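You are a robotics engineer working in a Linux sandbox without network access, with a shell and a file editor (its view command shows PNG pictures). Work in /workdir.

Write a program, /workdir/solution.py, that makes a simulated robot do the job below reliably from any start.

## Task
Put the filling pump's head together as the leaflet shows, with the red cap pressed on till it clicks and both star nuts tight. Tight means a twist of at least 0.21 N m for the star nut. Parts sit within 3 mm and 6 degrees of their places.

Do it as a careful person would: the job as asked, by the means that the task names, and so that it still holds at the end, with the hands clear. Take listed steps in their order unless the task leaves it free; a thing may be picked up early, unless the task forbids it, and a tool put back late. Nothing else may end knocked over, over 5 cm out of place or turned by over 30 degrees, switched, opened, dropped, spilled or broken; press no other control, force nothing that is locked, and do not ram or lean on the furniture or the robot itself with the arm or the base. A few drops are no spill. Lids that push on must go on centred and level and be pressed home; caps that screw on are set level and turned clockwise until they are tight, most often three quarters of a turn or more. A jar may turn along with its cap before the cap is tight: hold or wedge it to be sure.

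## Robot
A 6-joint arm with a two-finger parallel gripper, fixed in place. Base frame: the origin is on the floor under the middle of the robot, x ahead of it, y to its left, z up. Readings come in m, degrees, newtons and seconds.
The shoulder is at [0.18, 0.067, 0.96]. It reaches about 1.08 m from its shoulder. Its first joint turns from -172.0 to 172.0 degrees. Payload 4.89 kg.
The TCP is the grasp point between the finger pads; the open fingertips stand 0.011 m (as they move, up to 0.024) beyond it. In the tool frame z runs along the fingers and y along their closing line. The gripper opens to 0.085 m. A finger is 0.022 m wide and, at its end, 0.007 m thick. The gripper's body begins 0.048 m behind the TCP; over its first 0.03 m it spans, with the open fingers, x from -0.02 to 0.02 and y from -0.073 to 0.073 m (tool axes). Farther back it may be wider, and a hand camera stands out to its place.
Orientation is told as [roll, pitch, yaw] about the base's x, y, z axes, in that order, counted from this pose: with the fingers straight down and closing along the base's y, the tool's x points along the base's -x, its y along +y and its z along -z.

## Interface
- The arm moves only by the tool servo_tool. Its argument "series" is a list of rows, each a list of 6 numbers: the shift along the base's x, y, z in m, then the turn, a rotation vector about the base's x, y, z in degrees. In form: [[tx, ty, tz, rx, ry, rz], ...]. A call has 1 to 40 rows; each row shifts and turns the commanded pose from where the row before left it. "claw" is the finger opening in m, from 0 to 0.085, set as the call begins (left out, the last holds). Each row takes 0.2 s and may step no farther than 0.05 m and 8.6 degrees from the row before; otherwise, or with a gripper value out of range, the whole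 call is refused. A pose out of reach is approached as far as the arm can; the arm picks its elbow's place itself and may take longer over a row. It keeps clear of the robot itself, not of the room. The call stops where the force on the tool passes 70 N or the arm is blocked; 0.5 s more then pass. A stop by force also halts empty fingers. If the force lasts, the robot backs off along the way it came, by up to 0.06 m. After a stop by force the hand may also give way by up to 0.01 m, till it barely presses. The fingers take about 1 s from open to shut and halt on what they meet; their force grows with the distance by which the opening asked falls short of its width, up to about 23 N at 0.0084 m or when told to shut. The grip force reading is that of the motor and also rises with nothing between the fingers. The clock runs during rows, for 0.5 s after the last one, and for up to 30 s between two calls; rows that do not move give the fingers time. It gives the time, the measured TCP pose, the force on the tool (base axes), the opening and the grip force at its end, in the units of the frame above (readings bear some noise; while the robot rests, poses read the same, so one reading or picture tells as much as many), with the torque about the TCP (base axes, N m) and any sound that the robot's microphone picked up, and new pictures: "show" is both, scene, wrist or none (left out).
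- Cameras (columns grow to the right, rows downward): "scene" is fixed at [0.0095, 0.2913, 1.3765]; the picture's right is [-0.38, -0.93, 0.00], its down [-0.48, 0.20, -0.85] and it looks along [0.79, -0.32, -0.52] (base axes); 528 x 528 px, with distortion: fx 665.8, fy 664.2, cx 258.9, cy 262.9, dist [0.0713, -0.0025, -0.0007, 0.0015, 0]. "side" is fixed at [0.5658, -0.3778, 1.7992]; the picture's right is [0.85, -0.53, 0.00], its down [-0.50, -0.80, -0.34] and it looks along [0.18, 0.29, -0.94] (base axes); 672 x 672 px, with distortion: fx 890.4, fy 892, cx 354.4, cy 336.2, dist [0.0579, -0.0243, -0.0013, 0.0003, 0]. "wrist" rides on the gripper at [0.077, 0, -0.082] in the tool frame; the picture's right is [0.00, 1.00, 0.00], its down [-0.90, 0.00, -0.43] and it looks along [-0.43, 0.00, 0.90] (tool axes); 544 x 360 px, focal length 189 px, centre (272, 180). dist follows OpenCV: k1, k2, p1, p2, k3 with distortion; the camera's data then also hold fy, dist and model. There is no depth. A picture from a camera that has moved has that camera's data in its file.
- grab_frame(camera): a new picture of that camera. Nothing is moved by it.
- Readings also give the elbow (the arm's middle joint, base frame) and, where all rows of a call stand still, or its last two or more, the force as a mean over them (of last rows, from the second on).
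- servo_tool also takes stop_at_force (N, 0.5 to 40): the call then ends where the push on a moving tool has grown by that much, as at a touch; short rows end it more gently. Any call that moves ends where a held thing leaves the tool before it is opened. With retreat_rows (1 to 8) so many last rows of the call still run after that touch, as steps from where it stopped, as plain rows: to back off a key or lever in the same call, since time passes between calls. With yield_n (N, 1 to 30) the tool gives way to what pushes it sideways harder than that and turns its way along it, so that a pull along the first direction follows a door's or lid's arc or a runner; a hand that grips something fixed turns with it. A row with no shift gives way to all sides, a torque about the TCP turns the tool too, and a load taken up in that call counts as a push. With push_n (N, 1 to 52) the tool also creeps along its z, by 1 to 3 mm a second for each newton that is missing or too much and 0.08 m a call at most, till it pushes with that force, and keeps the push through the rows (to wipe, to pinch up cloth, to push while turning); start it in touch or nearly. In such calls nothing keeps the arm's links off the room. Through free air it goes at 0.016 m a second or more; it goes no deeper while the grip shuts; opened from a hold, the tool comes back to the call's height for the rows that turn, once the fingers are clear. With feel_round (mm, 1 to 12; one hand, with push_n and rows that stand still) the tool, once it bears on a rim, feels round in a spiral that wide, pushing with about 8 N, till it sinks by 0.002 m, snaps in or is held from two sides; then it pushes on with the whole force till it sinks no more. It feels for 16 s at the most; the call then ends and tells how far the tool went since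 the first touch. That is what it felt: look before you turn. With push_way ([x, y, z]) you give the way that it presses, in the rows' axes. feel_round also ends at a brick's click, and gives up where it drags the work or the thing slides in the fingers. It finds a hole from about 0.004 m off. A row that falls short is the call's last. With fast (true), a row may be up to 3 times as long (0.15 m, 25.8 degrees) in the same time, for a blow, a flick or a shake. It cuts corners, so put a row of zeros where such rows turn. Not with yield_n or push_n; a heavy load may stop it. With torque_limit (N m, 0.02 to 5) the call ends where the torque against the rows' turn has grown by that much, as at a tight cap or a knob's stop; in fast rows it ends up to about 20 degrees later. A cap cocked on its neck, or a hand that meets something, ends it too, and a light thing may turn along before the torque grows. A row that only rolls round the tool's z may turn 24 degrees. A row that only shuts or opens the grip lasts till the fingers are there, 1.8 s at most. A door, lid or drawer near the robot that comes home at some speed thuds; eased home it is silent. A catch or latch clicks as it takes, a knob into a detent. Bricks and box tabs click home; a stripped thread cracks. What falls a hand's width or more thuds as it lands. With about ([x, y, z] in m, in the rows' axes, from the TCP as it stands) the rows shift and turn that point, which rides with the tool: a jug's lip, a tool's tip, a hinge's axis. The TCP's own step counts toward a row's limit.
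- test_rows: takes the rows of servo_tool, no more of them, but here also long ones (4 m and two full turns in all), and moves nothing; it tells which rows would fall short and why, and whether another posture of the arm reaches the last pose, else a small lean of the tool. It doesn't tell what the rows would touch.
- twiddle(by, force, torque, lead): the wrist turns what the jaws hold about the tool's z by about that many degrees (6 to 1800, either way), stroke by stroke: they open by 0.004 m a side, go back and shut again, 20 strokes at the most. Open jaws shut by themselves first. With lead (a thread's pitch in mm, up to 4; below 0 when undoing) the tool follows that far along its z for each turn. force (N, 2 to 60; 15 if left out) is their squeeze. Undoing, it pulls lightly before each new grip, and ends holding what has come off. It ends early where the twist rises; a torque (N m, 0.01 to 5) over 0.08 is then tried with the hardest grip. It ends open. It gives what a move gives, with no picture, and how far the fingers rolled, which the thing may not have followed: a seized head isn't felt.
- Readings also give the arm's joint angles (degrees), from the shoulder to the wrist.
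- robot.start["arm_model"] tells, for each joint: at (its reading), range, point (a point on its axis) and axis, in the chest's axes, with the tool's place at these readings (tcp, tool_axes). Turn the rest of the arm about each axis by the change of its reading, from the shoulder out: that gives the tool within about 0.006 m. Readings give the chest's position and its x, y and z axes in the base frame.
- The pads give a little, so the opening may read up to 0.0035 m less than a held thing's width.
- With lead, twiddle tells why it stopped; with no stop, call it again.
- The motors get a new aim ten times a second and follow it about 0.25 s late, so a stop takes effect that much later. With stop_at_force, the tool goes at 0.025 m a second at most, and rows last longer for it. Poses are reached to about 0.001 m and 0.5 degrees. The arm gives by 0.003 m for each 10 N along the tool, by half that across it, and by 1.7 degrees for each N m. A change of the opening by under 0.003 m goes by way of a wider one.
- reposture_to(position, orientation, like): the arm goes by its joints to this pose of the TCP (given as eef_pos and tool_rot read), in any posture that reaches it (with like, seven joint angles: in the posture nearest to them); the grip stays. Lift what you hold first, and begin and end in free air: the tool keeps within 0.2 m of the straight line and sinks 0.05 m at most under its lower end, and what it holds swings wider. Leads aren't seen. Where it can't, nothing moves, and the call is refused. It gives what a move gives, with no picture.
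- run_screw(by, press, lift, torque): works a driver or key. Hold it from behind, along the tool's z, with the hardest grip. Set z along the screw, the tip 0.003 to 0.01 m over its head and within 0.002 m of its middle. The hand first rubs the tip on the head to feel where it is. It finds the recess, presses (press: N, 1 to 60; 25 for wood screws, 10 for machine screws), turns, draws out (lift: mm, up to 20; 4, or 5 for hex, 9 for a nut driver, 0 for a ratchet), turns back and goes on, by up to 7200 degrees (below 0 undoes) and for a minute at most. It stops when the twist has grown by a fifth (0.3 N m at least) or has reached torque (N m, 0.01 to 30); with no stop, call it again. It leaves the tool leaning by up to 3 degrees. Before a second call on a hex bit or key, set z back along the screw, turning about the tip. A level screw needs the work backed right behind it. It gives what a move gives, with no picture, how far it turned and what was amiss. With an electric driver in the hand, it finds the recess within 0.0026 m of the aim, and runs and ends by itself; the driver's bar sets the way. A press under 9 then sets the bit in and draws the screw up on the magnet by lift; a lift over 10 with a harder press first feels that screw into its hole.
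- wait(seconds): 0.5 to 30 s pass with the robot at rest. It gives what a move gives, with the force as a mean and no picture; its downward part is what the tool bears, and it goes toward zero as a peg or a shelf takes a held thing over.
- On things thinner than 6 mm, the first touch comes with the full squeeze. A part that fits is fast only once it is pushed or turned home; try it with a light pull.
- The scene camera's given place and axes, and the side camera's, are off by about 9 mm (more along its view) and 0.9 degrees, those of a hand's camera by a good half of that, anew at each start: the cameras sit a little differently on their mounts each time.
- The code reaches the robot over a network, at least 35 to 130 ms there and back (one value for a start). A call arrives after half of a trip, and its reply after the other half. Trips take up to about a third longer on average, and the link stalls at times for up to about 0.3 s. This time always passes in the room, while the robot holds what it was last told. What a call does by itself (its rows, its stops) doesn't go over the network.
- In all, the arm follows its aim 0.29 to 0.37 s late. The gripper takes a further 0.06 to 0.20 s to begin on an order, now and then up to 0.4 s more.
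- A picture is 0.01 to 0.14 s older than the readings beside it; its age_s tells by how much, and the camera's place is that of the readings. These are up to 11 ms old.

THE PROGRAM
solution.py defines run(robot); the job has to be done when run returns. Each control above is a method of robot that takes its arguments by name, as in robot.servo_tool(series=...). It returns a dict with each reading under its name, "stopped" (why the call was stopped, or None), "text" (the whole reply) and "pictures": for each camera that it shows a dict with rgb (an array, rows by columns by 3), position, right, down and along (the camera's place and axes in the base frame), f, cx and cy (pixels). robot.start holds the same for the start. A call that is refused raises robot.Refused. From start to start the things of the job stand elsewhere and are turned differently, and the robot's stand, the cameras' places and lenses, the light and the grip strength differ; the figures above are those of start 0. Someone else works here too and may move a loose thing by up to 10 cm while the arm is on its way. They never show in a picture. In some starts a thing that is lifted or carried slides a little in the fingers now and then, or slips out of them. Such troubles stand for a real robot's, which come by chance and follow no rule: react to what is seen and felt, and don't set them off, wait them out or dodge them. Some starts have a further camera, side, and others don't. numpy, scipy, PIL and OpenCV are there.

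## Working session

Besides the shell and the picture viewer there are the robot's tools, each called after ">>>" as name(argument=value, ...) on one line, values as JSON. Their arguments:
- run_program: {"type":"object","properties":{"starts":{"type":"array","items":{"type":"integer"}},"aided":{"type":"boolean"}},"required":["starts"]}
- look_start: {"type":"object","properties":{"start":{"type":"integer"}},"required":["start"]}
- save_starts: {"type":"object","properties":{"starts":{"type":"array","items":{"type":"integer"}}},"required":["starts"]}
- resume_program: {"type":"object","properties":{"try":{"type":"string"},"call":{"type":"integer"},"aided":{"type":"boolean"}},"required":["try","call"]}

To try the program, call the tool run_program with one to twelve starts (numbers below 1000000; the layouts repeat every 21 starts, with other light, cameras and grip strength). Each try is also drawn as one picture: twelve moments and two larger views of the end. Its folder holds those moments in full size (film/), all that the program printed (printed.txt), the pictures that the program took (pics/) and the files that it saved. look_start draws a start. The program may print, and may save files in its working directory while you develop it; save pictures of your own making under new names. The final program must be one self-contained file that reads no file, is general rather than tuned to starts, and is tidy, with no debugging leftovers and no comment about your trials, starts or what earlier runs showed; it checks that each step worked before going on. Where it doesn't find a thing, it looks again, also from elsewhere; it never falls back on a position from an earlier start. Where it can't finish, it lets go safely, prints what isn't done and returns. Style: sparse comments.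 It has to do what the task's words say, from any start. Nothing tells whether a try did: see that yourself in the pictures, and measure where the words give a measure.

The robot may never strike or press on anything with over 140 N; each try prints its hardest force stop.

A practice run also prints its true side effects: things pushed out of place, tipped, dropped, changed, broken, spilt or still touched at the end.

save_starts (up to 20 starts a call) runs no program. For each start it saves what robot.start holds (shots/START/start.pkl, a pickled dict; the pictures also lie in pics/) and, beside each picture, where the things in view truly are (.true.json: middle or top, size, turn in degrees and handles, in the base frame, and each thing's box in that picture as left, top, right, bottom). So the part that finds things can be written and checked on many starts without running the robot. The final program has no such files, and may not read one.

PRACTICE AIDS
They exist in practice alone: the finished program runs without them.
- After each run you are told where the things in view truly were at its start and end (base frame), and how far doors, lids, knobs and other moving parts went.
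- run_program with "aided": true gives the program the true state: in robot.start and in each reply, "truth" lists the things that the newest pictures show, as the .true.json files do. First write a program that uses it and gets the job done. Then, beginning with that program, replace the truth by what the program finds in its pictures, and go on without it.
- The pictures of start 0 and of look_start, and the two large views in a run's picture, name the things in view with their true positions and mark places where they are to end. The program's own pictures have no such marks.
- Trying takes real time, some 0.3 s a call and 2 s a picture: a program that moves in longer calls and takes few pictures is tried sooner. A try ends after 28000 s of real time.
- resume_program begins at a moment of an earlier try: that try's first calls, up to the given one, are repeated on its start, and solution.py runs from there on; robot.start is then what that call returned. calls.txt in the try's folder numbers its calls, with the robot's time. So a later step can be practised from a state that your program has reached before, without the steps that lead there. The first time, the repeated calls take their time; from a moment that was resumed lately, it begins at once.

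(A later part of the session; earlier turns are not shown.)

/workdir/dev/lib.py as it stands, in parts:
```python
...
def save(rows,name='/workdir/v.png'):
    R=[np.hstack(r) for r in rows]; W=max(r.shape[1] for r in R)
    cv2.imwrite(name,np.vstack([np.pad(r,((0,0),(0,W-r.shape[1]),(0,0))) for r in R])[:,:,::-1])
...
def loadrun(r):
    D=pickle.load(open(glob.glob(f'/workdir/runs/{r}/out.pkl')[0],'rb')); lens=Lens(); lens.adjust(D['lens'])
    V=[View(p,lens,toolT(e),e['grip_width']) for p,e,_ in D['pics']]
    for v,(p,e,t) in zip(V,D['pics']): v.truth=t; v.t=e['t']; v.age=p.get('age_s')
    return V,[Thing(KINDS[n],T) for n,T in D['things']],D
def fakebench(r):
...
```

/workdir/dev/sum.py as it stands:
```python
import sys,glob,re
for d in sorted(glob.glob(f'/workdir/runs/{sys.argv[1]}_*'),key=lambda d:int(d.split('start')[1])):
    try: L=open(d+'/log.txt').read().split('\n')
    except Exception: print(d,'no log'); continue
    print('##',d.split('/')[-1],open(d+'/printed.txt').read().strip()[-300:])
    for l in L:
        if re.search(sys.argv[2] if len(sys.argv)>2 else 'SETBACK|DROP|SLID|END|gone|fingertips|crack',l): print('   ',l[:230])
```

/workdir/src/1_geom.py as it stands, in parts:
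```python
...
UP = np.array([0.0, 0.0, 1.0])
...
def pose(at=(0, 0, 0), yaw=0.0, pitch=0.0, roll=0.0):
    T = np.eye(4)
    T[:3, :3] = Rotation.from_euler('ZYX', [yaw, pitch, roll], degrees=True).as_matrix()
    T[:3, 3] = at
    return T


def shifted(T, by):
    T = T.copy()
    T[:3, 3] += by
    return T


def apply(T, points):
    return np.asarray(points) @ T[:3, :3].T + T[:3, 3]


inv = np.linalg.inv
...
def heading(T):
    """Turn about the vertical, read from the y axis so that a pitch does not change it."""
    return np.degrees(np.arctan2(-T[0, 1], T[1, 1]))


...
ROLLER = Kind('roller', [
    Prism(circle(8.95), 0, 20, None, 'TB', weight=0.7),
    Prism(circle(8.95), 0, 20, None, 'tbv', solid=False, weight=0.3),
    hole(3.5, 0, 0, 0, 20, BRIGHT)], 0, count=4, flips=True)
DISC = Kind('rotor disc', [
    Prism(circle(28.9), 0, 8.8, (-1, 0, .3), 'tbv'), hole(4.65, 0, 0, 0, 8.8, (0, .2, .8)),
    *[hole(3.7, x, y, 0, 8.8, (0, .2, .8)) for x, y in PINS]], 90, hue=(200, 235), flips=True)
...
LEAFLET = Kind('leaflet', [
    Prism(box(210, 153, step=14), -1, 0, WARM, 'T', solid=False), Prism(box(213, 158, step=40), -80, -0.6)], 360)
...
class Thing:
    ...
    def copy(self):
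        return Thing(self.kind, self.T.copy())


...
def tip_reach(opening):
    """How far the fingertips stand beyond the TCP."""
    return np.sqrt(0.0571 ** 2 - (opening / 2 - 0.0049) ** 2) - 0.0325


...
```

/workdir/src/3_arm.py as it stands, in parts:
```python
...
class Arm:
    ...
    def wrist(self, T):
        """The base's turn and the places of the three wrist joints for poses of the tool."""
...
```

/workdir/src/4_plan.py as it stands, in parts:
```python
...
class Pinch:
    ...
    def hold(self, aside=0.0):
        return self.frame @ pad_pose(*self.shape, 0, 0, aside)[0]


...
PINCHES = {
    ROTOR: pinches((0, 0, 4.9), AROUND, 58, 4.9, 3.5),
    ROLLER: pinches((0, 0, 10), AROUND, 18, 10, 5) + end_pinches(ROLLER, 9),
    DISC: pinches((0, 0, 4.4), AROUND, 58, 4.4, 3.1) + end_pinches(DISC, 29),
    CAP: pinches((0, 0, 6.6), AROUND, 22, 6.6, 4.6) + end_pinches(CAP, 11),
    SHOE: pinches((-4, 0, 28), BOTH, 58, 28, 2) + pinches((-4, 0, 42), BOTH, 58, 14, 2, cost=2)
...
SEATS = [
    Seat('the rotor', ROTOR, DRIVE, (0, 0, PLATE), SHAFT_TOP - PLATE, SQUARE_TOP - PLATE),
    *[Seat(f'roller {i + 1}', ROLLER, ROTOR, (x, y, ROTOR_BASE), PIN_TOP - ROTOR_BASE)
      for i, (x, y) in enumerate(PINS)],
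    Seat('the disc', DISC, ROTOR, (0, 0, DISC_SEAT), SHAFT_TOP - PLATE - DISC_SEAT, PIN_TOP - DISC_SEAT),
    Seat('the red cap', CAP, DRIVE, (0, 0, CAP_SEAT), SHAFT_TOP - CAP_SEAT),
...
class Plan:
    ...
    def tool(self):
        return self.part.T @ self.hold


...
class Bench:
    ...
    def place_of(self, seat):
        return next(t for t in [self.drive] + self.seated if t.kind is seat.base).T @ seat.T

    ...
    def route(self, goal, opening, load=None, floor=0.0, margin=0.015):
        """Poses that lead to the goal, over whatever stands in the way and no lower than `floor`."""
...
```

>>> run_program(starts=[226,424,425,426,427,429,430,433,437,439,431,423], aided=true)

```text
start 226: the program ran to its end; ended at 908 s after 268 calls; force stops 0; side effects: none; picture: runs/019_start226/film.png
truly, at the start (base frame, m): pump drive middle [0.517, -0.6, 0.811], turned -86.0 degrees; pump rotor middle [0.576, -0.438, 0.759], turned 82.0 degrees; pump roller middle [0.442, -0.278, 0.75], turned 97.0 degrees; pump roller middle [0.431, -0.452, 0.75], turned -160.0 degrees; pump roller middle [0.615, -0.543, 0.75], turned -163.0 degrees; pump roller middle [0.464, -0.334, 0.75], turned -42.0 degrees; rotor disc middle [0.666, -0.404, 0.744], turned 159.0 degrees; track shoe middle [0.484, -0.856, 0.768], turned -34.0 degrees; track shoe middle [0.417, -0.77, 0.768], turned 164.0 degrees; rotor guard middle [0.374, -0.629, 0.745], turned -121.0 degrees; retaining cap middle [0.614, -0.764, 0.747], turned 90.0 degrees; star nut middle [0.502, -0.732, 0.748], turned 21.0 degrees; star nut middle [0.355, -0.43, 0.748], turned 45.0 degrees; blue source line middle [0.705, -0.115, 0.743]; red source line middle [0.705, -0.025, 0.743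]; blue line plug middle [0.832, -0.137, 0.746], turned -90.0 degrees
truly, at the end (base frame, m): pump drive middle [0.517, -0.6, 0.811], turned -86.0 degrees; pump rotor middle [0.518, -0.6, 0.821], turned 94.0 degrees; pump roller middle [0.52, -0.621, 0.822], turned 71.0 degrees; pump roller middle [0.497, -0.601, 0.822], turned -80.0 degrees; pump roller middle [0.517, -0.579, 0.822], turned -86.0 degrees; pump roller middle [0.539, -0.599, 0.822], turned 12.0 degrees; rotor disc middle [0.518, -0.6, 0.836], turned 93.0 degrees; track shoe middle [0.515, -0.551, 0.83], turned 94.0 degrees; track shoe middle [0.521, -0.649, 0.83], turned -87.0 degrees; rotor guard middle [0.517, -0.6, 0.863], turned -87.0 degrees; retaining cap middle [0.517, -0.6, 0.848], turned 49.0 degrees; star nut middle [0.531, -0.543, 0.876], turned -66.0 degrees; star nut middle [0.504, -0.657, 0.876], turned -3.0 degrees; pump leaflet middle [0.783, -0.678, 0.873], turned -87.0 degrees

start 424: the program ran to its end; ended at 1065 s after 331 calls; force stops 0; side effects: none; picture: runs/019_start424/film.png
truly, at the start (base frame, m): pump drive middle [0.456, -0.58, 0.811], turned -88.0 degrees; pump rotor middle [0.315, -0.275, 0.759], turned 137.0 degrees; pump roller middle [0.484, -0.361, 0.75], turned 60.0 degrees; pump roller middle [0.571, -0.499, 0.75], turned -125.0 degrees; pump roller middle [0.427, -0.388, 0.75], turned -21.0 degrees; pump roller middle [0.391, -0.284, 0.75], turned -61.0 degrees; rotor disc middle [0.349, -0.37, 0.744], turned 0.0 degrees; track shoe middle [0.621, -0.804, 0.768], turned 93.0 degrees; track shoe middle [0.499, -0.807, 0.768], turned 92.0 degrees; rotor guard middle [0.328, -0.533, 0.745], turned -101.0 degrees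; retaining cap middle [0.6, -0.636, 0.747], turned 18.0 degrees; star nut middle [0.365, -0.749, 0.748], turned -130.0 degrees; star nut middle [0.294, -0.7, 0.748], turned -132.0 degrees
truly, at the end (base frame, m): pump drive middle [0.456, -0.58, 0.811], turned -88.0 degrees; pump rotor middle [0.456, -0.58, 0.821], turned -176.0 degrees; pump roller middle [0.457, -0.602, 0.822], turned 30.0 degrees; pump roller middle [0.454, -0.56, 0.822], turned -153.0 degrees; pump roller middle [0.435, -0.581, 0.822], turned 55.0 degrees; pump roller middle [0.476, -0.578, 0.822], turned -67.0 degrees; rotor disc middle [0.456, -0.581, 0.836], turned -86.0 degrees; track shoe middle [0.454, -0.531, 0.83], turned 92.0 degrees; track shoe middle [0.458, -0.629, 0.83], turned -88.0 degrees; rotor guard middle [0.456, -0.58, 0.863], turned -89.0 degrees; retaining cap middle [0.456, -0.58, 0.848], turned 8.0 degrees; star nut middle [0.44, -0.637, 0.876], turned 177.0 degrees; star nut middle [0.471, -0.524, 0.876], turned 174.0 degrees; pump leaflet middle [0.751, -0.452, 0.873], turned -92.0 degrees

start 425: the program ran to its end; ended at 858 s after 229 calls; force stops 0; side effects: none; picture: runs/019_start425/film.png
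truly, at the start (base frame, m): pump drive middle [0.396, -0.565, 0.811], turned -67.0 degrees; pump rotor middle [0.498, -0.411, 0.759], turned -2.0 degrees; pump roller middle [0.325, -0.365, 0.75], turned 67.0 degrees; pump roller middle [0.429, -0.352, 0.75], turned 14.0 degrees; pump roller middle [0.477, -0.713, 0.75], turned 86.0 degrees; pump roller middle [0.523, -0.532, 0.75], turned -29.0 degrees; rotor disc middle [0.409, -0.248, 0.744], turned -3.0 degrees; track shoe middle [0.265, -0.805, 0.768], turned -58.0 degrees; track shoe middle [0.458, -0.802, 0.768], turned -45.0 degrees; rotor guard middle [0.259, -0.628, 0.745], turned -91.0 degrees; retaining cap middle [0.384, -0.836, 0.747], turned 24.0 degrees; star nut middle [0.347, -0.745, 0.748], turned -56.0 degrees; star nut middle [0.239, -0.403, 0.748], turned 39.0 degrees
truly, at the end (base frame, m): pump drive middle [0.396, -0.565, 0.811], turned -67.0 degrees; pump rotor middle [0.396, -0.565, 0.821], turned 23.0 degrees; pump roller middle [0.404, -0.585, 0.822], turned 73.0 degrees; pump roller middle [0.377, -0.574, 0.822], turned -79.0 degrees; pump roller middle [0.388, -0.546, 0.822], turned 91.0 degrees; pump roller middle [0.415, -0.558, 0.822], turned -122.0 degrees; rotor disc middle [0.397, -0.565, 0.836], turned -67.0 degrees; track shoe middle [0.377, -0.52, 0.83], turned 113.0 degrees; track shoe middle [0.415, -0.61, 0.83], turned -67.0 degrees; rotor guard middle [0.396, -0.565, 0.863], turned -67.0 degrees; retaining cap middle [0.396, -0.565, 0.848], turned 72.0 degrees; star nut middle [0.403, -0.623, 0.876], turned -99.0 degrees; star nut middle [0.389, -0.507, 0.876], turned 20.0 degrees; pump leaflet middle [0.7, -0.508, 0.873], turned -99.0 degrees

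start 426: the program ran to its end; ended at 879 s after 272 calls; force stops 0; side effects: none; picture: runs/019_start426/film.png
truly, at the start (base frame, m): pump drive middle [0.509, -0.585, 0.811], turned -84.0 degrees; pump rotor middle [0.531, -0.425, 0.759], turned -92.0 degrees; pump roller middle [0.62, -0.374, 0.75], turned -80.0 degrees; pump roller middle [0.592, -0.456, 0.75], turned -133.0 degrees; pump roller middle [0.467, -0.445, 0.75], turned -87.0 degrees; pump roller middle [0.351, -0.397, 0.75], turned -55.0 degrees; rotor disc middle [0.525, -0.316, 0.744], turned 81.0 degrees; track shoe middle [0.63, -0.535, 0.768], turned 19.0 degrees; track shoe middle [0.431, -0.769, 0.768], turned -76.0 degrees; rotor guard middle [0.383, -0.603, 0.745], turned 97.0 degrees; retaining cap middle [0.467, -0.823, 0.747], turned 170.0 degrees; star nut middle [0.54, -0.766, 0.748], turned 46.0 degrees; star nut middle [0.346, -0.719, 0.748], turned 86.0 degrees
truly, at the end (base frame, m): pump drive middle [0.509, -0.585, 0.811], turned -84.0 degrees; pump rotor middle [0.51, -0.585, 0.821], turned -174.0 degrees; pump roller middle [0.508, -0.565, 0.822], turned -113.0 degrees; pump roller middle [0.53, -0.583, 0.822], turned -31.0 degrees; pump roller middle [0.512, -0.605, 0.822], turned -108.0 degrees; pump roller middle [0.488, -0.587, 0.822], turned 25.0 degrees; rotor disc middle [0.51, -0.584, 0.836], turned 6.0 degrees; track shoe middle [0.514, -0.634, 0.83], turned -84.0 degrees; track shoe middle [0.504, -0.537, 0.83], turned 96.0 degrees; rotor guard middle [0.51, -0.585, 0.863], turned 96.0 degrees; retaining cap middle [0.509, -0.585, 0.848], turned 173.0 degrees; star nut middle [0.498, -0.643, 0.876], turned -58.0 degrees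; star nut middle [0.52, -0.528, 0.876], turned 65.0 degrees; pump leaflet middle [0.808, -0.667, 0.873], turned -79.0 degrees

start 427: the program ran to its end; ended at 984 s after 291 calls; force stops 1, the hardest at 70 N; side effects: none; picture: runs/019_start427/film.png
truly, at the start (base frame, m): pump drive middle [0.479, -0.617, 0.811], turned -96.0 degrees; pump rotor middle [0.543, -0.425, 0.759], turned 14.0 degrees; pump roller middle [0.641, -0.751, 0.75], turned -157.0 degrees; pump roller middle [0.512, -0.228, 0.75], turned -5.0 degrees; pump roller middle [0.53, -0.491, 0.75], turned 90.0 degrees; pump roller middle [0.463, -0.428, 0.75], turned -129.0 degrees; rotor disc middle [0.424, -0.321, 0.744], turned 19.0 degrees; track shoe middle [0.413, -0.777, 0.768], turned 55.0 degrees; track shoe middle [0.512, -0.757, 0.768], turned -48.0 degrees; rotor guard middle [0.35, -0.613, 0.745], turned -83.0 degrees; retaining cap middle [0.485, -0.876, 0.747], turned -84.0 degrees; star nut middle [0.62, -0.638, 0.748], turned 173.0 degrees; star nut middle [0.617, -0.516, 0.748], turned 166.0 degrees; blue source line middle [0.705, -0.115, 0.743]; red source line middle [0.705, -0.025, 0.743]
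truly, at the end (base frame, m): pump drive middle [0.474, -0.619, 0.811], turned -98.0 degrees; pump rotor middle [0.474, -0.619, 0.821], turned -6.0 degrees; pump roller middle [0.471, -0.64, 0.822], turned -146.0 degrees; pump roller middle [0.453, -0.617, 0.822], turned 44.0 degrees; pump roller middle [0.495, -0.622, 0.822], turned 158.0 degrees; pump roller middle [0.477, -0.598, 0.822], turned -162.0 degrees; rotor disc middle [0.474, -0.619, 0.836], turned -96.0 degrees; track shoe middle [0.48, -0.571, 0.83], turned 82.0 degrees; track shoe middle [0.468, -0.668, 0.83], turned -96.0 degrees; rotor guard middle [0.474, -0.619, 0.863], turned -98.0 degrees; retaining cap middle [0.474, -0.619, 0.848], turned 151.0 degrees; star nut middle [0.45, -0.673, 0.876], turned 107.0 degrees; star nut middle [0.498, -0.566, 0.876], turned 167.0 degrees; pump leaflet middle [0.801, -0.672, 0.873], turned -84.0 degrees

start 429: the program ran to its end; ended at 880 s after 250 calls; force stops 0; side effects: none; picture: runs/019_start429/film.png
truly, at the start (base frame, m): pump drive middle [0.448, -0.492, 0.811], turned 177.0 degrees; pump rotor middle [0.573, -0.301, 0.759], turned -145.0 degrees; pump roller middle [0.348, -0.327, 0.75], turned 70.0 degrees; pump roller middle [0.332, -0.716, 0.75], turned -28.0 degrees; pump roller middle [0.3, -0.411, 0.75], turned -52.0 degrees; pump roller middle [0.506, -0.336, 0.75], turned -106.0 degrees; rotor disc middle [0.419, -0.289, 0.744], turned -135.0 degrees; track shoe middle [0.285, -0.787, 0.768], turned -15.0 degrees; track shoe middle [0.497, -0.747, 0.768], turned -172.0 degrees; rotor guard middle [0.301, -0.513, 0.745], turned -87.0 degrees; retaining cap middle [0.412, -0.742, 0.747], turned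 144.0 degrees; star nut middle [0.361, -0.66, 0.748], turned 110.0 degrees; star nut middle [0.418, -0.608, 0.748], turned -131.0 degrees
truly, at the end (base frame, m): pump drive middle [0.448, -0.492, 0.811], turned 176.0 degrees; pump rotor middle [0.447, -0.492, 0.821], turned 175.0 degrees; pump roller middle [0.45, -0.471, 0.822], turned 51.0 degrees; pump roller middle [0.445, -0.512, 0.822], turned -41.0 degrees; pump roller middle [0.469, -0.493, 0.822], turned 22.0 degrees; pump roller middle [0.427, -0.49, 0.822], turned -63.0 degrees; rotor disc middle [0.447, -0.491, 0.836], turned -94.0 degrees; track shoe middle [0.399, -0.489, 0.83], turned 176.0 degrees; track shoe middle [0.496, -0.495, 0.83], turned -4.0 degrees; rotor guard middle [0.447, -0.492, 0.863], turned -3.0 degrees; retaining cap middle [0.448, -0.492, 0.848], turned 149.0 degrees; star nut middle [0.393, -0.472, 0.876], turned 81.0 degrees; star nut middle [0.502, -0.513, 0.876], turned 86.0 degrees; pump leaflet middle [0.686, -0.581, 0.873], turned -89.0 degrees

start 430: the program ran to its end; ended at 991 s after 322 calls; force stops 0; side effects: none; picture: runs/019_start430/film.png
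truly, at the start (base frame, m): pump drive middle [0.806, -0.159, 0.811], turned -40.0 degrees; pump rotor middle [0.708, 0.014, 0.759], turned 74.0 degrees; pump roller middle [0.68, -0.087, 0.75], turned -76.0 degrees; pump roller middle [0.949, -0.188, 0.75], turned -175.0 degrees; pump roller middle [0.828, -0.366, 0.75], turned -78.0 degrees; pump roller middle [0.617, -0.094, 0.75], turned -175.0 degrees; rotor disc middle [0.544, -0.002, 0.744], turned 30.0 degrees; track shoe middle [1.018, -0.257, 0.768], turned -147.0 degrees; track shoe middle [0.905, -0.376, 0.768], turned 146.0 degrees; rotor guard middle [0.743, -0.263, 0.745], turned -39.0 degrees; retaining cap middle [0.972, -0.117, 0.747], turned -180.0 degrees; star nut middle [0.916, -0.244, 0.748], turned -29.0 degrees; star nut middle [0.616, -0.187, 0.748], turned -59.0 degrees
truly, at the end (base frame, m): pump drive middle [0.806, -0.159, 0.811], turned -40.0 degrees; pump rotor middle [0.806, -0.159, 0.821], turned 50.0 degrees; pump roller middle [0.819, -0.144, 0.822], turned 5.0 degrees; pump roller middle [0.79, -0.146, 0.822], turned 164.0 degrees; pump roller middle [0.823, -0.173, 0.822], turned -87.0 degrees; pump roller middle [0.793, -0.176, 0.822], turned -85.0 degrees; rotor disc middle [0.806, -0.159, 0.836], turned -40.0 degrees; track shoe middle [0.844, -0.191, 0.83], turned -40.0 degrees; track shoe middle [0.769, -0.127, 0.83], turned 140.0 degrees; rotor guard middle [0.808, -0.159, 0.863], turned -40.0 degrees; retaining cap middle [0.806, -0.159, 0.848], turned 144.0 degrees; star nut middle [0.775, -0.11, 0.876], turned -74.0 degrees; star nut middle [0.838, -0.208, 0.876], turned -73.0 degrees; pump leaflet middle [0.986, 0.082, 0.873], turned -44.0 degrees

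start 433: the program ran to its end; ended at 856 s after 244 calls; force stops 0; side effects: none; picture: runs/019_start433/film.png
truly, at the start (base frame, m): pump drive middle [0.437, -0.586, 0.811], turned -93.0 degrees; pump rotor middle [0.366, -0.398, 0.759], turned 174.0 degrees; pump roller middle [0.418, -0.254, 0.75], turned 5.0 degrees; pump roller middle [0.229, -0.536, 0.75], turned -116.0 degrees; pump roller middle [0.476, -0.46, 0.75], turned 43.0 degrees; pump roller middle [0.535, -0.654, 0.75], turned 46.0 degrees; rotor disc middle [0.51, -0.376, 0.744], turned -72.0 degrees; track shoe middle [0.465, -0.837, 0.768], turned 66.0 degrees; track shoe middle [0.378, -0.827, 0.768], turned -53.0 degrees; rotor guard middle [0.317, -0.685, 0.745], turned 93.0 degrees; retaining cap middle [0.493, -0.737, 0.747], turned -159.0 degrees; star nut middle [0.533, -0.452, 0.748], turned -94.0 degrees; star nut middle [0.292, -0.571, 0.748], turned 101.0 degrees
truly, at the end (base frame, m): pump drive middle [0.436, -0.586, 0.811], turned -93.0 degrees; pump rotor middle [0.436, -0.586, 0.821], turned 178.0 degrees; pump roller middle [0.436, -0.608, 0.822], turned -107.0 degrees; pump roller middle [0.416, -0.585, 0.822], turned 148.0 degrees; pump roller middle [0.438, -0.565, 0.822], turned -59.0 degrees; rotor disc middle [0.437, -0.586, 0.836], turned 177.0 degrees; track shoe middle [0.439, -0.537, 0.83], turned 87.0 degrees; track shoe middle [0.434, -0.635, 0.83], turned -94.0 degrees; rotor guard middle [0.436, -0.586, 0.863], turned 86.0 degrees; retaining cap middle [0.436, -0.586, 0.848], turned -165.0 degrees; star nut middle [0.457, -0.531, 0.876], turned 176.0 degrees; star nut middle [0.416, -0.641, 0.876], turned 51.0 degrees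; pump leaflet middle [0.699, -0.493, 0.873], turned -80.0 degrees

start 437: the program ran to its end; ended at 808 s after 214 calls; force stops 0; side effects: none; picture: runs/019_start437/film.png
truly, at the start (base frame, m): pump drive middle [0.646, -0.395, 0.811], turned 149.0 degrees; pump rotor middle [0.691, -0.199, 0.759], turned 9.0 degrees; pump roller middle [0.739, -0.31, 0.75], turned 84.0 degrees; pump roller middle [0.801, -0.247, 0.75], turned 113.0 degrees; pump roller middle [0.86, -0.265, 0.75], turned -3.0 degrees; pump roller middle [0.445, -0.4, 0.75], turned -62.0 degrees; rotor disc middle [0.767, -0.143, 0.744], turned 60.0 degrees; track shoe middle [0.801, -0.328, 0.768], turned 121.0 degrees; track shoe middle [0.536, -0.5, 0.768], turned -26.0 degrees; rotor guard middle [0.557, -0.261, 0.745], turned 41.0 degrees; retaining cap middle [0.623, -0.536, 0.747], turned -45.0 degrees; star nut middle [0.39, -0.566, 0.748], turned -89.0 degrees; star nut middle [0.52, -0.668, 0.748], turned 77.0 degrees
truly, at the end (base frame, m): pump drive middle [0.646, -0.395, 0.811], turned 149.0 degrees; pump rotor middle [0.646, -0.395, 0.821], turned -31.0 degrees; pump roller middle [0.664, -0.406, 0.822], turned 79.0 degrees; pump roller middle [0.628, -0.384, 0.822], turned 106.0 degrees; pump roller middle [0.635, -0.412, 0.822], turned -105.0 degrees; pump roller middle [0.657, -0.376, 0.822], turned -113.0 degrees; rotor disc middle [0.645, -0.394, 0.836], turned -32.0 degrees; track shoe middle [0.604, -0.369, 0.83], turned 148.0 degrees; track shoe middle [0.687, -0.42, 0.83], turned -31.0 degrees; rotor guard middle [0.646, -0.395, 0.863], turned -32.0 degrees; retaining cap middle [0.646, -0.395, 0.848], turned -32.0 degrees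; star nut middle [0.607, -0.351, 0.876], turned -67.0 degrees; star nut middle [0.685, -0.439, 0.876], turned 57.0 degrees; pump leaflet middle [0.795, -0.62, 0.873], turned -130.0 degrees

start 439: the program ran to its end; ended at 913 s after 262 calls; force stops 0; side effects: none; picture: runs/019_start439/film.png
truly, at the start (base frame, m): pump drive middle [0.541, -0.589, 0.811], turned 84.0 degrees; pump rotor middle [0.447, -0.737, 0.759], turned -54.0 degrees; pump roller middle [0.336, -0.277, 0.75], turned 177.0 degrees; pump roller middle [0.571, -0.398, 0.75], turned 82.0 degrees; pump roller middle [0.309, -0.698, 0.75], turned -81.0 degrees; pump roller middle [0.575, -0.334, 0.75], turned 62.0 degrees; rotor disc middle [0.463, -0.238, 0.744], turned -163.0 degrees; track shoe middle [0.535, -0.825, 0.768], turned -96.0 degrees; track shoe middle [0.569, -0.733, 0.768], turned 27.0 degrees; rotor guard middle [0.353, -0.594, 0.745], turned -86.0 degrees; retaining cap middle [0.382, -0.452, 0.747], turned 80.0 degrees; star nut middle [0.435, -0.51, 0.748], turned -15.0 degrees; star nut middle [0.361, -0.824, 0.748], turned -74.0 degrees; blue source line middle [0.655, -0.115, 0.743]
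truly, at the end (base frame, m): pump drive middle [0.541, -0.589, 0.811], turned 84.0 degrees; pump rotor middle [0.541, -0.589, 0.821], turned -9.0 degrees; pump roller middle [0.561, -0.593, 0.822], turned -116.0 degrees; pump roller middle [0.544, -0.569, 0.822], turned 38.0 degrees; pump roller middle [0.52, -0.587, 0.822], turned 0.0 degrees; pump roller middle [0.538, -0.61, 0.822], turned 19.0 degrees; rotor disc middle [0.54, -0.59, 0.836], turned 172.0 degrees; track shoe middle [0.546, -0.541, 0.83], turned 84.0 degrees; track shoe middle [0.536, -0.638, 0.83], turned -96.0 degrees; rotor guard middle [0.542, -0.59, 0.863], turned -96.0 degrees; retaining cap middle [0.541, -0.589, 0.848], turned 91.0 degrees; star nut middle [0.518, -0.643, 0.876], turned -68.0 degrees; star nut middle [0.564, -0.535, 0.876], turned -71.0 degrees; pump leaflet middle [0.735, -0.614, 0.873], turned -93.0 degrees

start 431: the program ran to its end; ended at 897 s after 262 calls; force stops 0; side effects: none; picture: runs/019_start431/film.png
truly, at the start (base frame, m): pump drive middle [0.442, -0.658, 0.811], turned -70.0 degrees; pump rotor middle [0.602, -0.493, 0.759], turned -72.0 degrees; pump roller middle [0.316, -0.524, 0.75], turned 148.0 degrees; pump roller middle [0.248, -0.467, 0.75], turned 6.0 degrees; pump roller middle [0.311, -0.828, 0.75], turned 50.0 degrees; pump roller middle [0.275, -0.564, 0.75], turned -118.0 degrees; rotor disc middle [0.482, -0.465, 0.744], turned -95.0 degrees; track shoe middle [0.446, -0.848, 0.768], turned 105.0 degrees; track shoe middle [0.502, -0.944, 0.768], turned 81.0 degrees; rotor guard middle [0.286, -0.675, 0.745], turned -83.0 degrees; retaining cap middle [0.27, -0.873, 0.747], turned -82.0 degrees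; star nut middle [0.346, -0.953, 0.748], turned -81.0 degrees; star nut middle [0.257, -0.813, 0.748], turned 64.0 degrees
truly, at the end (base frame, m): pump drive middle [0.442, -0.658, 0.811], turned -70.0 degrees; pump rotor middle [0.442, -0.658, 0.821], turned -70.0 degrees; pump roller middle [0.461, -0.651, 0.822], turned -114.0 degrees; pump roller middle [0.449, -0.678, 0.822], turned 17.0 degrees; pump roller middle [0.422, -0.664, 0.822], turned -22.0 degrees; pump roller middle [0.435, -0.639, 0.822], turned -108.0 degrees; rotor disc middle [0.441, -0.658, 0.836], turned -71.0 degrees; track shoe middle [0.459, -0.703, 0.83], turned -70.0 degrees; track shoe middle [0.425, -0.611, 0.83], turned 110.0 degrees; rotor guard middle [0.442, -0.658, 0.863], turned -70.0 degrees; retaining cap middle [0.442, -0.658, 0.848], turned -72.0 degrees; star nut middle [0.439, -0.599, 0.876], turned -100.0 degrees; star nut middle [0.445, -0.716, 0.876], turned 23.0 degrees; pump leaflet middle [0.691, -0.771, 0.873], turned -95.0 degrees

start 423: the program ran to its end; ended at 926 s after 281 calls; force stops 0; side effects: none; picture: runs/019_start423/film.png
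truly, at the start (base frame, m): pump drive middle [0.556, -0.521, 0.811], turned -90.0 degrees; pump rotor middle [0.555, -0.677, 0.759], turned -166.0 degrees; pump roller middle [0.382, -0.508, 0.75], turned 134.0 degrees; pump roller middle [0.356, -0.207, 0.75], turned 95.0 degrees; pump roller middle [0.445, -0.405, 0.75], turned -17.0 degrees; pump roller middle [0.635, -0.393, 0.75], turned 68.0 degrees; rotor disc middle [0.462, -0.325, 0.744], turned 146.0 degrees; track shoe middle [0.487, -0.776, 0.768], turned 5.0 degrees; track shoe middle [0.674, -0.796, 0.768], turned -3.0 degrees; rotor guard middle [0.375, -0.626, 0.745], turned -93.0 degrees; retaining cap middle [0.444, -0.552, 0.747], turned -76.0 degrees; star nut middle [0.642, -0.658, 0.748], turned 78.0 degrees; star nut middle [0.439, -0.692, 0.748], turned -2.0 degrees
truly, at the end (base frame, m): pump drive middle [0.556, -0.521, 0.811], turned -90.0 degrees; pump rotor middle [0.556, -0.521, 0.821], turned 179.0 degrees; pump roller middle [0.536, -0.52, 0.822], turned -143.0 degrees; pump roller middle [0.557, -0.541, 0.822], turned 61.0 degrees; pump roller middle [0.557, -0.499, 0.822], turned -35.0 degrees; pump roller middle [0.577, -0.52, 0.822], turned 140.0 degrees; rotor disc middle [0.556, -0.521, 0.836], turned 180.0 degrees; track shoe middle [0.556, -0.57, 0.83], turned -90.0 degrees; track shoe middle [0.556, -0.471, 0.83], turned 89.0 degrees; rotor guard middle [0.556, -0.52, 0.863], turned -90.0 degrees; retaining cap middle [0.556, -0.521, 0.848], turned -107.0 degrees; star nut middle [0.539, -0.577, 0.876], turned 62.0 degrees; star nut middle [0.574, -0.465, 0.876], turned -5.0 degrees; pump leaflet middle [0.784, -0.485, 0.873], turned -89.0 degrees
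```

```bash
cd /workdir && python dev/sum.py 019 'SETBACK|DROP|SLID|gone|fingertips|crack|ease|CRASH|IN PLACE' | cut -c1-170; echo; echo "## 433"; sed -n '/== roller 1/,/== the red/p' runs/019_start433/log.txt | grep -v "confirm\|grasp\|head" | cut -c1-170
```

```text
## 019_start226 
    [70|22] SETBACK the roller did not come between the fingers
## 019_start423 
    [216|63]   SLID [-0.11 -0.21  5.09] [-0.05  0.23 -0.15] 0.81
## 019_start424 
    [91|25] SETBACK the roller did not come between the fingers
    [209|47] SETBACK the track shoe slipped out of the fingers
    [241|56] SETBACK the drive is not where it was
## 019_start425 
    [74|22] SETBACK the roller did not come between the fingers
## 019_start426 
    [163|39]   SLID [-3.07 -0.    4.74] [ 0.16 -4.46 -0.08] 0.93
    [169|39] SETBACK shoe 2 does not go down its peg
## 019_start427 
    [74|22] SETBACK the roller met something on its way
    [182|45]   SLID [1.84 0.07 3.58] [0.05 4.94 0.05] 0.86
## 019_start429 
    [49|16] SETBACK the roller did not come between the fingers
## 019_start430 
    [51|16] SETBACK the roller slipped out of the fingers
    [92|27] SETBACK the roller slipped out of the fingers
    [134|39]   SLID [-0.39  0.17  3.01] [-0.07  0.05  6.19] 0.76
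## 019_start431 
## 019_start433 
    [222|48]   SLID [ 0.1   0.02 -0.96] [ 0.02 -0.47  0.  ] 0.53
## 019_start437 
## 019_start439 
    [94|26]   ease [ 6.6 -0.5  6.9]
    [95|26]   ease [1.8 5.  8.7]
    [96|26]   ease [2.9 4.8 9.4]
    [165|39]   SLID [-1.24  0.2  -0.33] [ 0.1  -0.   -0.03] 0.94

## 433
[40|15] == roller 1 t 123.4
[40|15]   plan roller direct lean 0 roll -75 w 18 room 11.0
[47|17]   hold [ 0.59 -0.4   0.03] [-0.01 -0.04 -0.  ] 0.71 true [ 0.4  0.8 -0.3] tilt 0
[50|17]   lower 0.4 off [-0.1   0.53] [-0.7  0.3 -0.1] True None
[53|18]   inspect [ 0.32 -0.27  0.  ] -0.5 0.77 err [-0.8 -0.2 -0.8] 0 tilt 0
[53|18] == roller 2 t 153.6
[53|18]   plan roller direct lean 0 roll 37 w 18 room 11.3
[61|20]   hold [-0.84 -0.61 -0.01] [-0.    0.03  0.  ] 0.62 true [-1.3  0.  -0.7] tilt 0
[66|20]   lower 0.3 off [1.   0.03] [ 0.4 -0.7  0.6] True None
[69|21]   inspect [ 0.63 -0.43  0.  ] -0.1 0.69 err [ 0.5 -0.2 -0.8] -0 tilt 0
[69|21] == roller 3 t 183.2
[69|21]   plan roller direct lean 0 roll 0 w 18 room 20.8
[77|23]   hold [-0.17 -0.15 -0.  ] [-0.   -0.05  0.  ] 0.65 true [-0.3  0.6 -0.5] tilt 0
[81|23]   lower 26.2 off [0.27 0.09] [ 0.  -0.5  0. ] True None
[82|23]     ! servo_tool 214.8 stopped in row 3: it sank and bears again, or is held from two sides; the commanded pose is now the measured one None [0.4367, -0.6116, 0.8
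[82|23]   feel -0.1 off [ 0.49 -1.61] [-1.   2.1  1.1] 214.8 stopped in row 3: it sank and bears again, or is held from two sides; the commanded pose is now the measured 
[85|24]   inspect [-1.38 -0.54  0.  ] 0.2 0.74 err [-0.5 -0.8 -0.8] 0 tilt 0
[85|24] == roller 4 t 218.4
[85|24]   plan roller direct lean 0 roll -3 w 18 room 20.8
[93|26]   hold [-0.19 -0.57 -0.  ] [-0.   -0.02  0.  ] 0.66 true [ 0.  -0.1 -0.3] tilt 0
[98|26]   lower 0.2 off [ 0.34 -0.09] [-0.2  0.3  0.2] True None
[101|27]   inspect [0.69 0.02 0.  ] -0.1 0.69 err [-0.8  0.5 -0.8] 0 tilt 0
[101|27] == the disc t 250.4
[101|27]   plan rotor disc direct lean 0 roll -30 w 58 room 19.5
[108|29]   hold [-0.12 -0.12 -0.17] [-0.05 -0.14  0.15] 0.71 true [ 1.5  0.2 -0.9] tilt 0
[113|29]   lower 0.4 off [-0.36 -0.04] [-0.2 -2.   6. ] False None
[116|30]   inspect [ 0.35 -0.07 -0.  ] -0.3 0.7 err [-0.8  0.3 -0.4] 0 tilt 0
[116|30] == the red cap t 280.3
```

```bash
cd /workdir && grep -n "!" runs/019_start427/log.txt | cut -c1-260; n=$(grep -n "70 N\|passed\|force.*limit" runs/019_start427/log.txt | head -1 | cut -d: -f1); echo $n; sed -n "$((n-10)),$((n+22))p" runs/019_start427/log.txt | cut -c1-220
```

```text
45:[50|17]     ! servo_tool 140.0 stopped in row 3: it sank and bears again, or is held from two sides; the commanded pose is now the measured one None [0.5016, -0.6203, 0.8404] 0.0176 [-0.6, 0.4, 0.8]
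62:[73|22]     ! servo_tool 187.2 stopped in row 9: the force on the tool passed its limit at 70 N (the readings are from after the stop); the commanded pose is now the measured one None [0.4975, -0.3259, 0.784] 0.0191 [0.4, -0.1, 3.4]
109:[171|42]     ! servo_tool 410.1 stopped in row 10: the force on the tool changed by as much as was asked; the commanded pose now lies on the row's line, as far along as the tool got snap [0.4787, -0.6165, 0.8674] 0.0219 [-1.5, -2.8, 0.7]
121:[185|45]     ! servo_tool 455.3 stopped in row 3: it sank and bears again, or is held from two sides; the commanded pose is now the measured one None [0.474, -0.6694, 0.8508] 0.0579 [0.4, -0.2, 0.4]
132:[199|48]     ! servo_tool 489.7 stopped in row 3: it sank and bears again, or is held from two sides; the commanded pose is now the measured one None [0.4839, -0.5647, 0.8461] 0.058 [0.0, 0.3, 0.5]
143:[213|51]     ! servo_tool 526.7 stopped in row 3: it sank and bears again, or is held from two sides; the commanded pose is now the measured one None [0.4782, -0.6167, 0.8782] 0.0578 [1.8, -0.7, 1.2]
158:[241|54]     ! twiddle 752.7 the twist at the wrist rose to the torque asked for None [0.4514, -0.6702, 0.8974] 0.0418 [-1.0, -0.1, 0.6]
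173:[279|57]     ! twiddle 967.7 the twist at the wrist rose to the torque asked for None [0.4978, -0.5671, 0.8953] 0.0418 [-0.6, 0.9, 0.0]
62
[59|19]   grasp [-0.05  0.56  0.58] w 16.8 [-0.6  0.5 -0.2]
[61|20]   hold [ 0.25 -0.32  0.01] [-0.    0.02  0.  ] 0.76 true [ 1.7 -0.1 -1.1] tilt 0
[61|20]   head 0.52 0.55 shift 0.53 err [-0.4 -1.5 -1. ] -0 tilt 0
[63|20]   lower 0.5 off [0.11 1.03] [-1.6  1.9  2.9] False None
[66|21]   head 0.58 0.59 shift 0.29 err [-0.4 -1.1 -1. ] -0 tilt 0
[66|21]   inspect [0.01 0.48 0.  ] 0.1 0.73 err [-0.8 -1.9 -1.2] 0 tilt 0
[66|21] == roller 3 t 170.5
[66|21]   plan roller direct lean 0 roll 3 w 18 room 20.8
[68|22]   confirm roller [ 0.02 -1.89  0.  ] 0.84 err [ 0.1 -1.3 -1. ] -0 tilt 0
[72|22]   grasp [0.13 0.31 0.58] w 18.1 [-0.2  0.1 -0.2]
[73|22]     ! servo_tool 187.2 stopped in row 9: the force on the tool passed its limit at 70 N (the readings are from after the stop); the commanded pose is now the measured one None [0.4975, -0.3259, 0.784] 0.0191 [0.4
[74|22] SETBACK the roller met something on its way
[76|22]   set down [-0.37  0.25 -3.49] stopped in row 17: t
[84|25]   examine roller [ 0.51 -0.38  0.75] -> [ 0.51 -0.38  0.75] lean 77 0.0 err [  3.5 -53.6   0.1] 0 tilt 0
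[86|26]   hunt roller [ 0.51 -0.38  0.74] [(0.88, array([ 0.5 , -0.32,  0.75])), (0.13, array([ 0.51, -0.51,  0.75])), (0.0, array([ 0.57, -0.51,  0.75])), (0.0, array([ 0.63, -0.49,  0.75])), (0.18, array([ 0.48, -0.58,
[92|29]   examine roller [ 0.5  -0.32  0.75] -> [ 0.5  -0.33  0.75] lean 0 0.77 err [-0.7 -1.1 -1. ] 0 tilt 0
[92|29]   plan roller direct lean 0 roll 0 w 18 room 20.8
[94|30]   confirm roller [-0.22 -0.29  0.  ] 0.85 err [-0.9 -1.4 -1. ] -0 tilt 0
[97|30]   grasp [ 0.02 -0.04 -0.02] w 17.8 [ 0.6  0.1 -0.3]
[99|31]   hold [-0.09 -0.3   0.01] [0.   0.05 0.  ] 0.62 true [ 0.2  1.  -0.8] tilt 0
[99|31]   head 0.59 0.61 shift 0.38 err [-0.3 -1.4 -1. ] -0 tilt 0
[103|31]   lower 0.2 off [-0.54 -0.54] [0.1 0.6 0.4] True None
[106|32]   head 0.58 0.59 shift 1.13 err [-0.3 -1.4 -1. ] 1 tilt 0
[106|32]   inspect [-0.83 -0.72  0.  ] -0.3 0.66 err [ 0.1 -1.2 -1.2] -0 tilt 0
[106|32] == roller 4 t 273.1
[108|32]   plan roller ('stage', array([ 0.58, -0.71,  0.74]), 0, 9) lean 9 roll -3 w 18 room 18.9
[110|33]   confirm roller [-0.7   0.94  0.  ] 0.82 err [-0.3 -1.  -1. ] 0 tilt 0
[113|33]   grasp [0.36 0.26 0.64] w 17.6 [-0.2 -0.6  0.5]
[115|33]   set down [0.42 0.5  0.21] stopped in row 16: t
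[117|33]   plan roller direct lean 0 roll -15 w 18 room 9.8
[119|34]   confirm roller [-0.2  -0.38  0.  ] 0.83 err [-0.3 -1.3 -1. ] -0 tilt 0
[123|34]   grasp [ 0.32 -0.37 -0.42] w 18.0 [-0.3  0.6  0.7]
[125|35]   hold [-0.33 -0.08  0.01] [-0.   -0.01 -0.  ] 0.65 true [ 1.6  0.5 -0.9] tilt 0
```

```bash
cd /workdir && python - <<'EOF'
exec(open('/workdir/dev/lib.py').read())
V,th,D=loadrun('019_start427')
for i in (11,19,21,22,23,24,25,26):
    print(i,V[i].t,V[i].tool[:3,3],[(t['name'].split()[-1],t['centre']) for t in V[i].truth if t['name'] in('pump roller','rotor disc','pump rotor')])
print([(t.kind.name,t.middle) for t in th if t.kind is LEAFLET])
save([[V[22].rgb,V[23].rgb]])
EOF
sed -n '70,77p' runs/019_start427/calls.txt | cut -c1-900; sed -n 1,30p runs/019_start427/log.txt | cut -c1-150
```

```text
11 57.7 [ 0.48 -0.62  0.92] [('rotor', [0.543, -0.425, 0.759]), ('roller', [0.641, -0.751, 0.75]), ('roller', [0.512, -0.228, 0.75]), ('roller', [0.53, -0.491, 0.75]), ('roller', [0.463, -0.428, 0.75]), ('disc', [0.424, -0.321, 0.744])]
19 149.0 [ 0.46 -0.42  0.83] [('rotor', [0.479, -0.617, 0.821]), ('roller', [0.641, -0.751, 0.75]), ('roller', [0.512, -0.228, 0.75]), ('roller', [0.5, -0.62, 0.822]), ('roller', [0.463, -0.428, 0.75]), ('disc', [0.424, -0.321, 0.744])]
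21 170.5 [ 0.48 -0.59  0.92] [('rotor', [0.479, -0.617, 0.821]), ('roller', [0.641, -0.751, 0.75]), ('roller', [0.512, -0.228, 0.75]), ('roller', [0.501, -0.619, 0.822]), ('roller', [0.482, -0.595, 0.822]), ('disc', [0.424, -0.321, 0.744])]
22 177.1 [ 0.51 -0.23  0.83] [('rotor', [0.479, -0.617, 0.821]), ('roller', [0.641, -0.751, 0.75]), ('roller', [0.512, -0.228, 0.75]), ('roller', [0.501, -0.619, 0.822]), ('roller', [0.482, -0.595, 0.822]), ('disc', [0.424, -0.321, 0.744])]
23 204.0 [ 0.51 -0.37  0.84] [('rotor', [0.479, -0.617, 0.821]), ('roller', [0.641, -0.751, 0.75]), ('roller', [0.502, -0.324, 0.75]), ('roller', [0.501, -0.619, 0.822]), ('roller', [0.482, -0.595, 0.822]), ('disc', [0.424, -0.321, 0.744])]
24 210.2 [ 0.52 -0.39  0.84] [('rotor', [0.479, -0.617, 0.821]), ('roller', [0.641, -0.751, 0.75]), ('roller', [0.502, -0.324, 0.75]), ('roller', [0.501, -0.619, 0.822]), ('roller', [0.482, -0.595, 0.822]), ('disc', [0.424, -0.321, 0.744])]
25 216.2 [ 0.49 -0.38  0.84] [('rotor', [0.479, -0.617, 0.821]), ('roller', [0.641, -0.751, 0.75]), ('roller', [0.502, -0.324, 0.75]), ('roller', [0.501, -0.619, 0.822]), ('roller', [0.482, -0.595, 0.822]), ('disc', [0.424, -0.321, 0.744])]
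26 223.2 [ 0.53 -0.41  0.91] [('rotor', [0.479, -0.617, 0.821]), ('roller', [0.641, -0.751, 0.75]), ('roller', [0.502, -0.324, 0.75]), ('roller', [0.501, -0.619, 0.822]), ('roller', [0.482, -0.595, 0.822]), ('disc', [0.424, -0.321, 0.744])]
[('leaflet', array([ 0.82, -0.67,  0.85]))]
70 181.9 s servo_tool
71 183.0 s servo_tool
72 184.7 s servo_tool
73 187.2 s servo_tool
74 188.6 s servo_tool
75 191.5 s servo_tool
76 195.6 s servo_tool
77 197.7 s servo_tool
[4|1] place [ 0.54 -0.55  0.75] guard 0.753284538898835
[8|3] drive [ 0.48 -0.62  0.8 ] 0.7072880941205489
[12|5] leaflet [ 0.82 -0.67  0.84] -84.1546789086398 0.7807320216478574
[12|5]   found guard [ 0.35 -0.62  0.74] 0.67 err [-1.3 -4.2 -8.1] -1 tilt 0
[12|5]   found track shoe [ 0.51 -0.76  0.76] 0.74 err [-0.1 -4.5 -8. ] -1 tilt 0
[12|5]   found track shoe [ 0.41 -0.78  0.76] 0.71 err [-0.1 -5.8 -8. ] -0 tilt 0
[12|5]   found rotor [ 0.54 -0.43  0.75] 0.73 err [-0.5 -2.3 -8. ] -1 tilt 0
[12|5]   found rotor disc [ 0.42 -0.32  0.74] 0.77 err [-0.2 -1.1 -7.6] -0 tilt 0
[12|5]   found star nut [ 0.62 -0.52  0.74] 0.72 err [ 0.8 -3.5 -7.6] 1 tilt 0
[12|5]   found star nut [ 0.62 -0.64  0.74] 0.71 err [ 0.8 -3.9 -7.6] -1 tilt 0
[12|5]   found roller [ 0.53 -0.49  0.74] 0.85 err [ 0.3 -3.  -8. ] -0 tilt 0
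[12|5]   found roller [ 0.64 -0.76  0.74] 0.82 err [ 0.3 -4.5 -8. ] -0 tilt 0
[12|5]   found roller [ 0.46 -0.43  0.74] 0.81 err [-0.7 -2.  -8. ] 0 tilt 0
[12|5]   found roller [ 0.51 -0.23  0.74] 0.81 err [ 0.2 -0.6 -8. ] 0 tilt 0
[12|5]   found red cap [ 0.48 -0.88  0.74] 0.75 err [-0.6 -6.9 -8.3] -0 tilt 0
[24|11] level 0.7390288763743015 [  -1.88   -1.22   -4.23   -0.58    5.78    1.25 -576.32  -30.46  -54.29] drive 0.7170234695618465 err [-0.4 -0.8 -1.
[24|11]   found guard [ 0.35 -0.61  0.74] 0.73 err [-1.  -1.5 -1.1] -0 tilt 0
[24|11]   found track shoe [ 0.51 -0.76  0.77] 0.74 err [-0.5 -1.9 -1. ] -0 tilt 0
[24|11]   found track shoe [ 0.41 -0.78  0.77] 0.72 err [-0.8 -3.1 -1. ] -1 tilt 0
[24|11]   found rotor [ 0.54 -0.43  0.76] 0.7 err [-0.4 -0.  -1. ] -1 tilt 0
[24|11]   found rotor disc [ 0.42 -0.32  0.74] 0.74 err [-0.1  0.5 -0.6] 0 tilt 0
[24|11]   found star nut [ 0.62 -0.52  0.75] 0.76 err [ 0.3 -1.1 -0.6] 0 tilt 0
[24|11]   found star nut [ 0.62 -0.64  0.75] 0.75 err [ 0.6 -1.4 -0.6] -0 tilt 0
[24|11]   found roller [ 0.53 -0.49  0.75] 0.84 err [ 0.2 -0.8 -1. ] 0 tilt 0
[24|11]   found roller [ 0.51 -0.23  0.75] 0.82 err [ 0.1  0.6 -1. ] -0 tilt 0
[24|11]   found roller [ 0.64 -0.75  0.75] 0.81 err [ 0.4 -2.  -1. ] -0 tilt 0
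[24|11]   found roller [ 0.46 -0.43  0.75] 0.79 err [-0.8 -0.2 -1. ] 0 tilt 0
[24|11]   found red cap [ 0.48 -0.88  0.75] 0.76 err [-1.3 -3.5 -1.3] 0 tilt 0
[24|11] == the rotor t 57.7
[24|11]   plan rotor direct lean 0 roll -7 w 58 room 19.4
```

View /workdir/v.png

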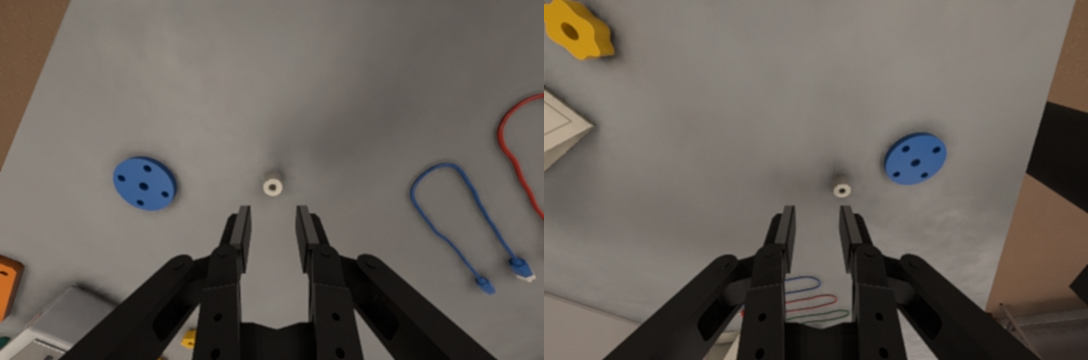

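```bash
cd /workdir && python - <<'EOF'
exec(open('/workdir/dev/lib.py').read())
V,a,b=fakebench('019_start427')
b.seated=b.seated[:3]; b.loose=[Thing(DISC,pose((.424,-.321,b.level)))]
part=Thing(ROLLER,pose((.512,-.228,b.level)))
a.T=V[22].tool.copy(); hold=PINCHES[ROLLER][0].hold(); a.T[2,3]=b.level+hold[2,3]
ih=inv(a.T)@part.T; load=apply(ih,ROLLER.hull[::2])
goal=shifted(b.place_of(SEATS[3]),(SEATS[3].entry+.012)*UP)@hold
goal[:3,:3]=V[31].tool[:3,:3]
print(a.T[:3,3],hold[2,3])
for i,T in enumerate(b.route(goal,.018,load)): print(i+1,T[:3,3]*1000,round(heading(T)),'tip z',round((T[2,3]-tip_reach(.018))*1000),'base',round(a.wrist(T)[0]))
print(a.shoulder)
EOF
```

```text
[ 0.51 -0.23  0.77] 0.029452611880404565
1 [ 510.6  -225.7   784.48] -45 tip z 760 base -42
2 [ 510.6  -225.7   784.48] -45 tip z 760 base -42
3 [ 507.14 -248.83  784.48] -42 tip z 760 base -44
4 [ 503.68 -271.97  784.48] -40 tip z 760 base -46
5 [ 500.21 -295.1   784.48] -37 tip z 760 base -48
6 [ 496.75 -318.24  784.48] -34 tip z 760 base -50
7 [ 493.29 -341.37  784.48] -31 tip z 760 base -52
8 [ 489.83 -364.51  784.48] -28 tip z 760 base -54
9 [ 486.37 -387.64  784.48] -25 tip z 760 base -56
10 [ 482.9  -410.77  784.48] -22 tip z 760 base -57
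11 [ 479.44 -433.91  784.48] -19 tip z 760 base -59
12 [ 475.98 -457.04  800.48] -16 tip z 776 base -60
13 [ 474.25 -468.61  820.48] -15 tip z 796 base -61
14 [ 472.52 -480.18  840.48] -13 tip z 816 base -62
15 [ 470.79 -491.74  856.48] -12 tip z 832 base -62
16 [ 469.06 -503.31  872.48] -11 tip z 848 base -63
17 [ 465.59 -526.44  880.48] -8 tip z 856 base -64
18 [ 462.13 -549.58  880.48] -5 tip z 856 base -65
19 [ 458.67 -572.71  888.48] -2 tip z 864 base -66
20 [ 455.21 -595.85  896.48] 1 tip z 872 base -67
21 [ 451.75 -618.98  896.48] 4 tip z 872 base -68
22 [ 451.75 -618.98  896.48] 4 tip z 872 base -68
23 [ 451.75 -618.98  880.52] 4 tip z 856 base -68
[0.06 0.   0.96]
```

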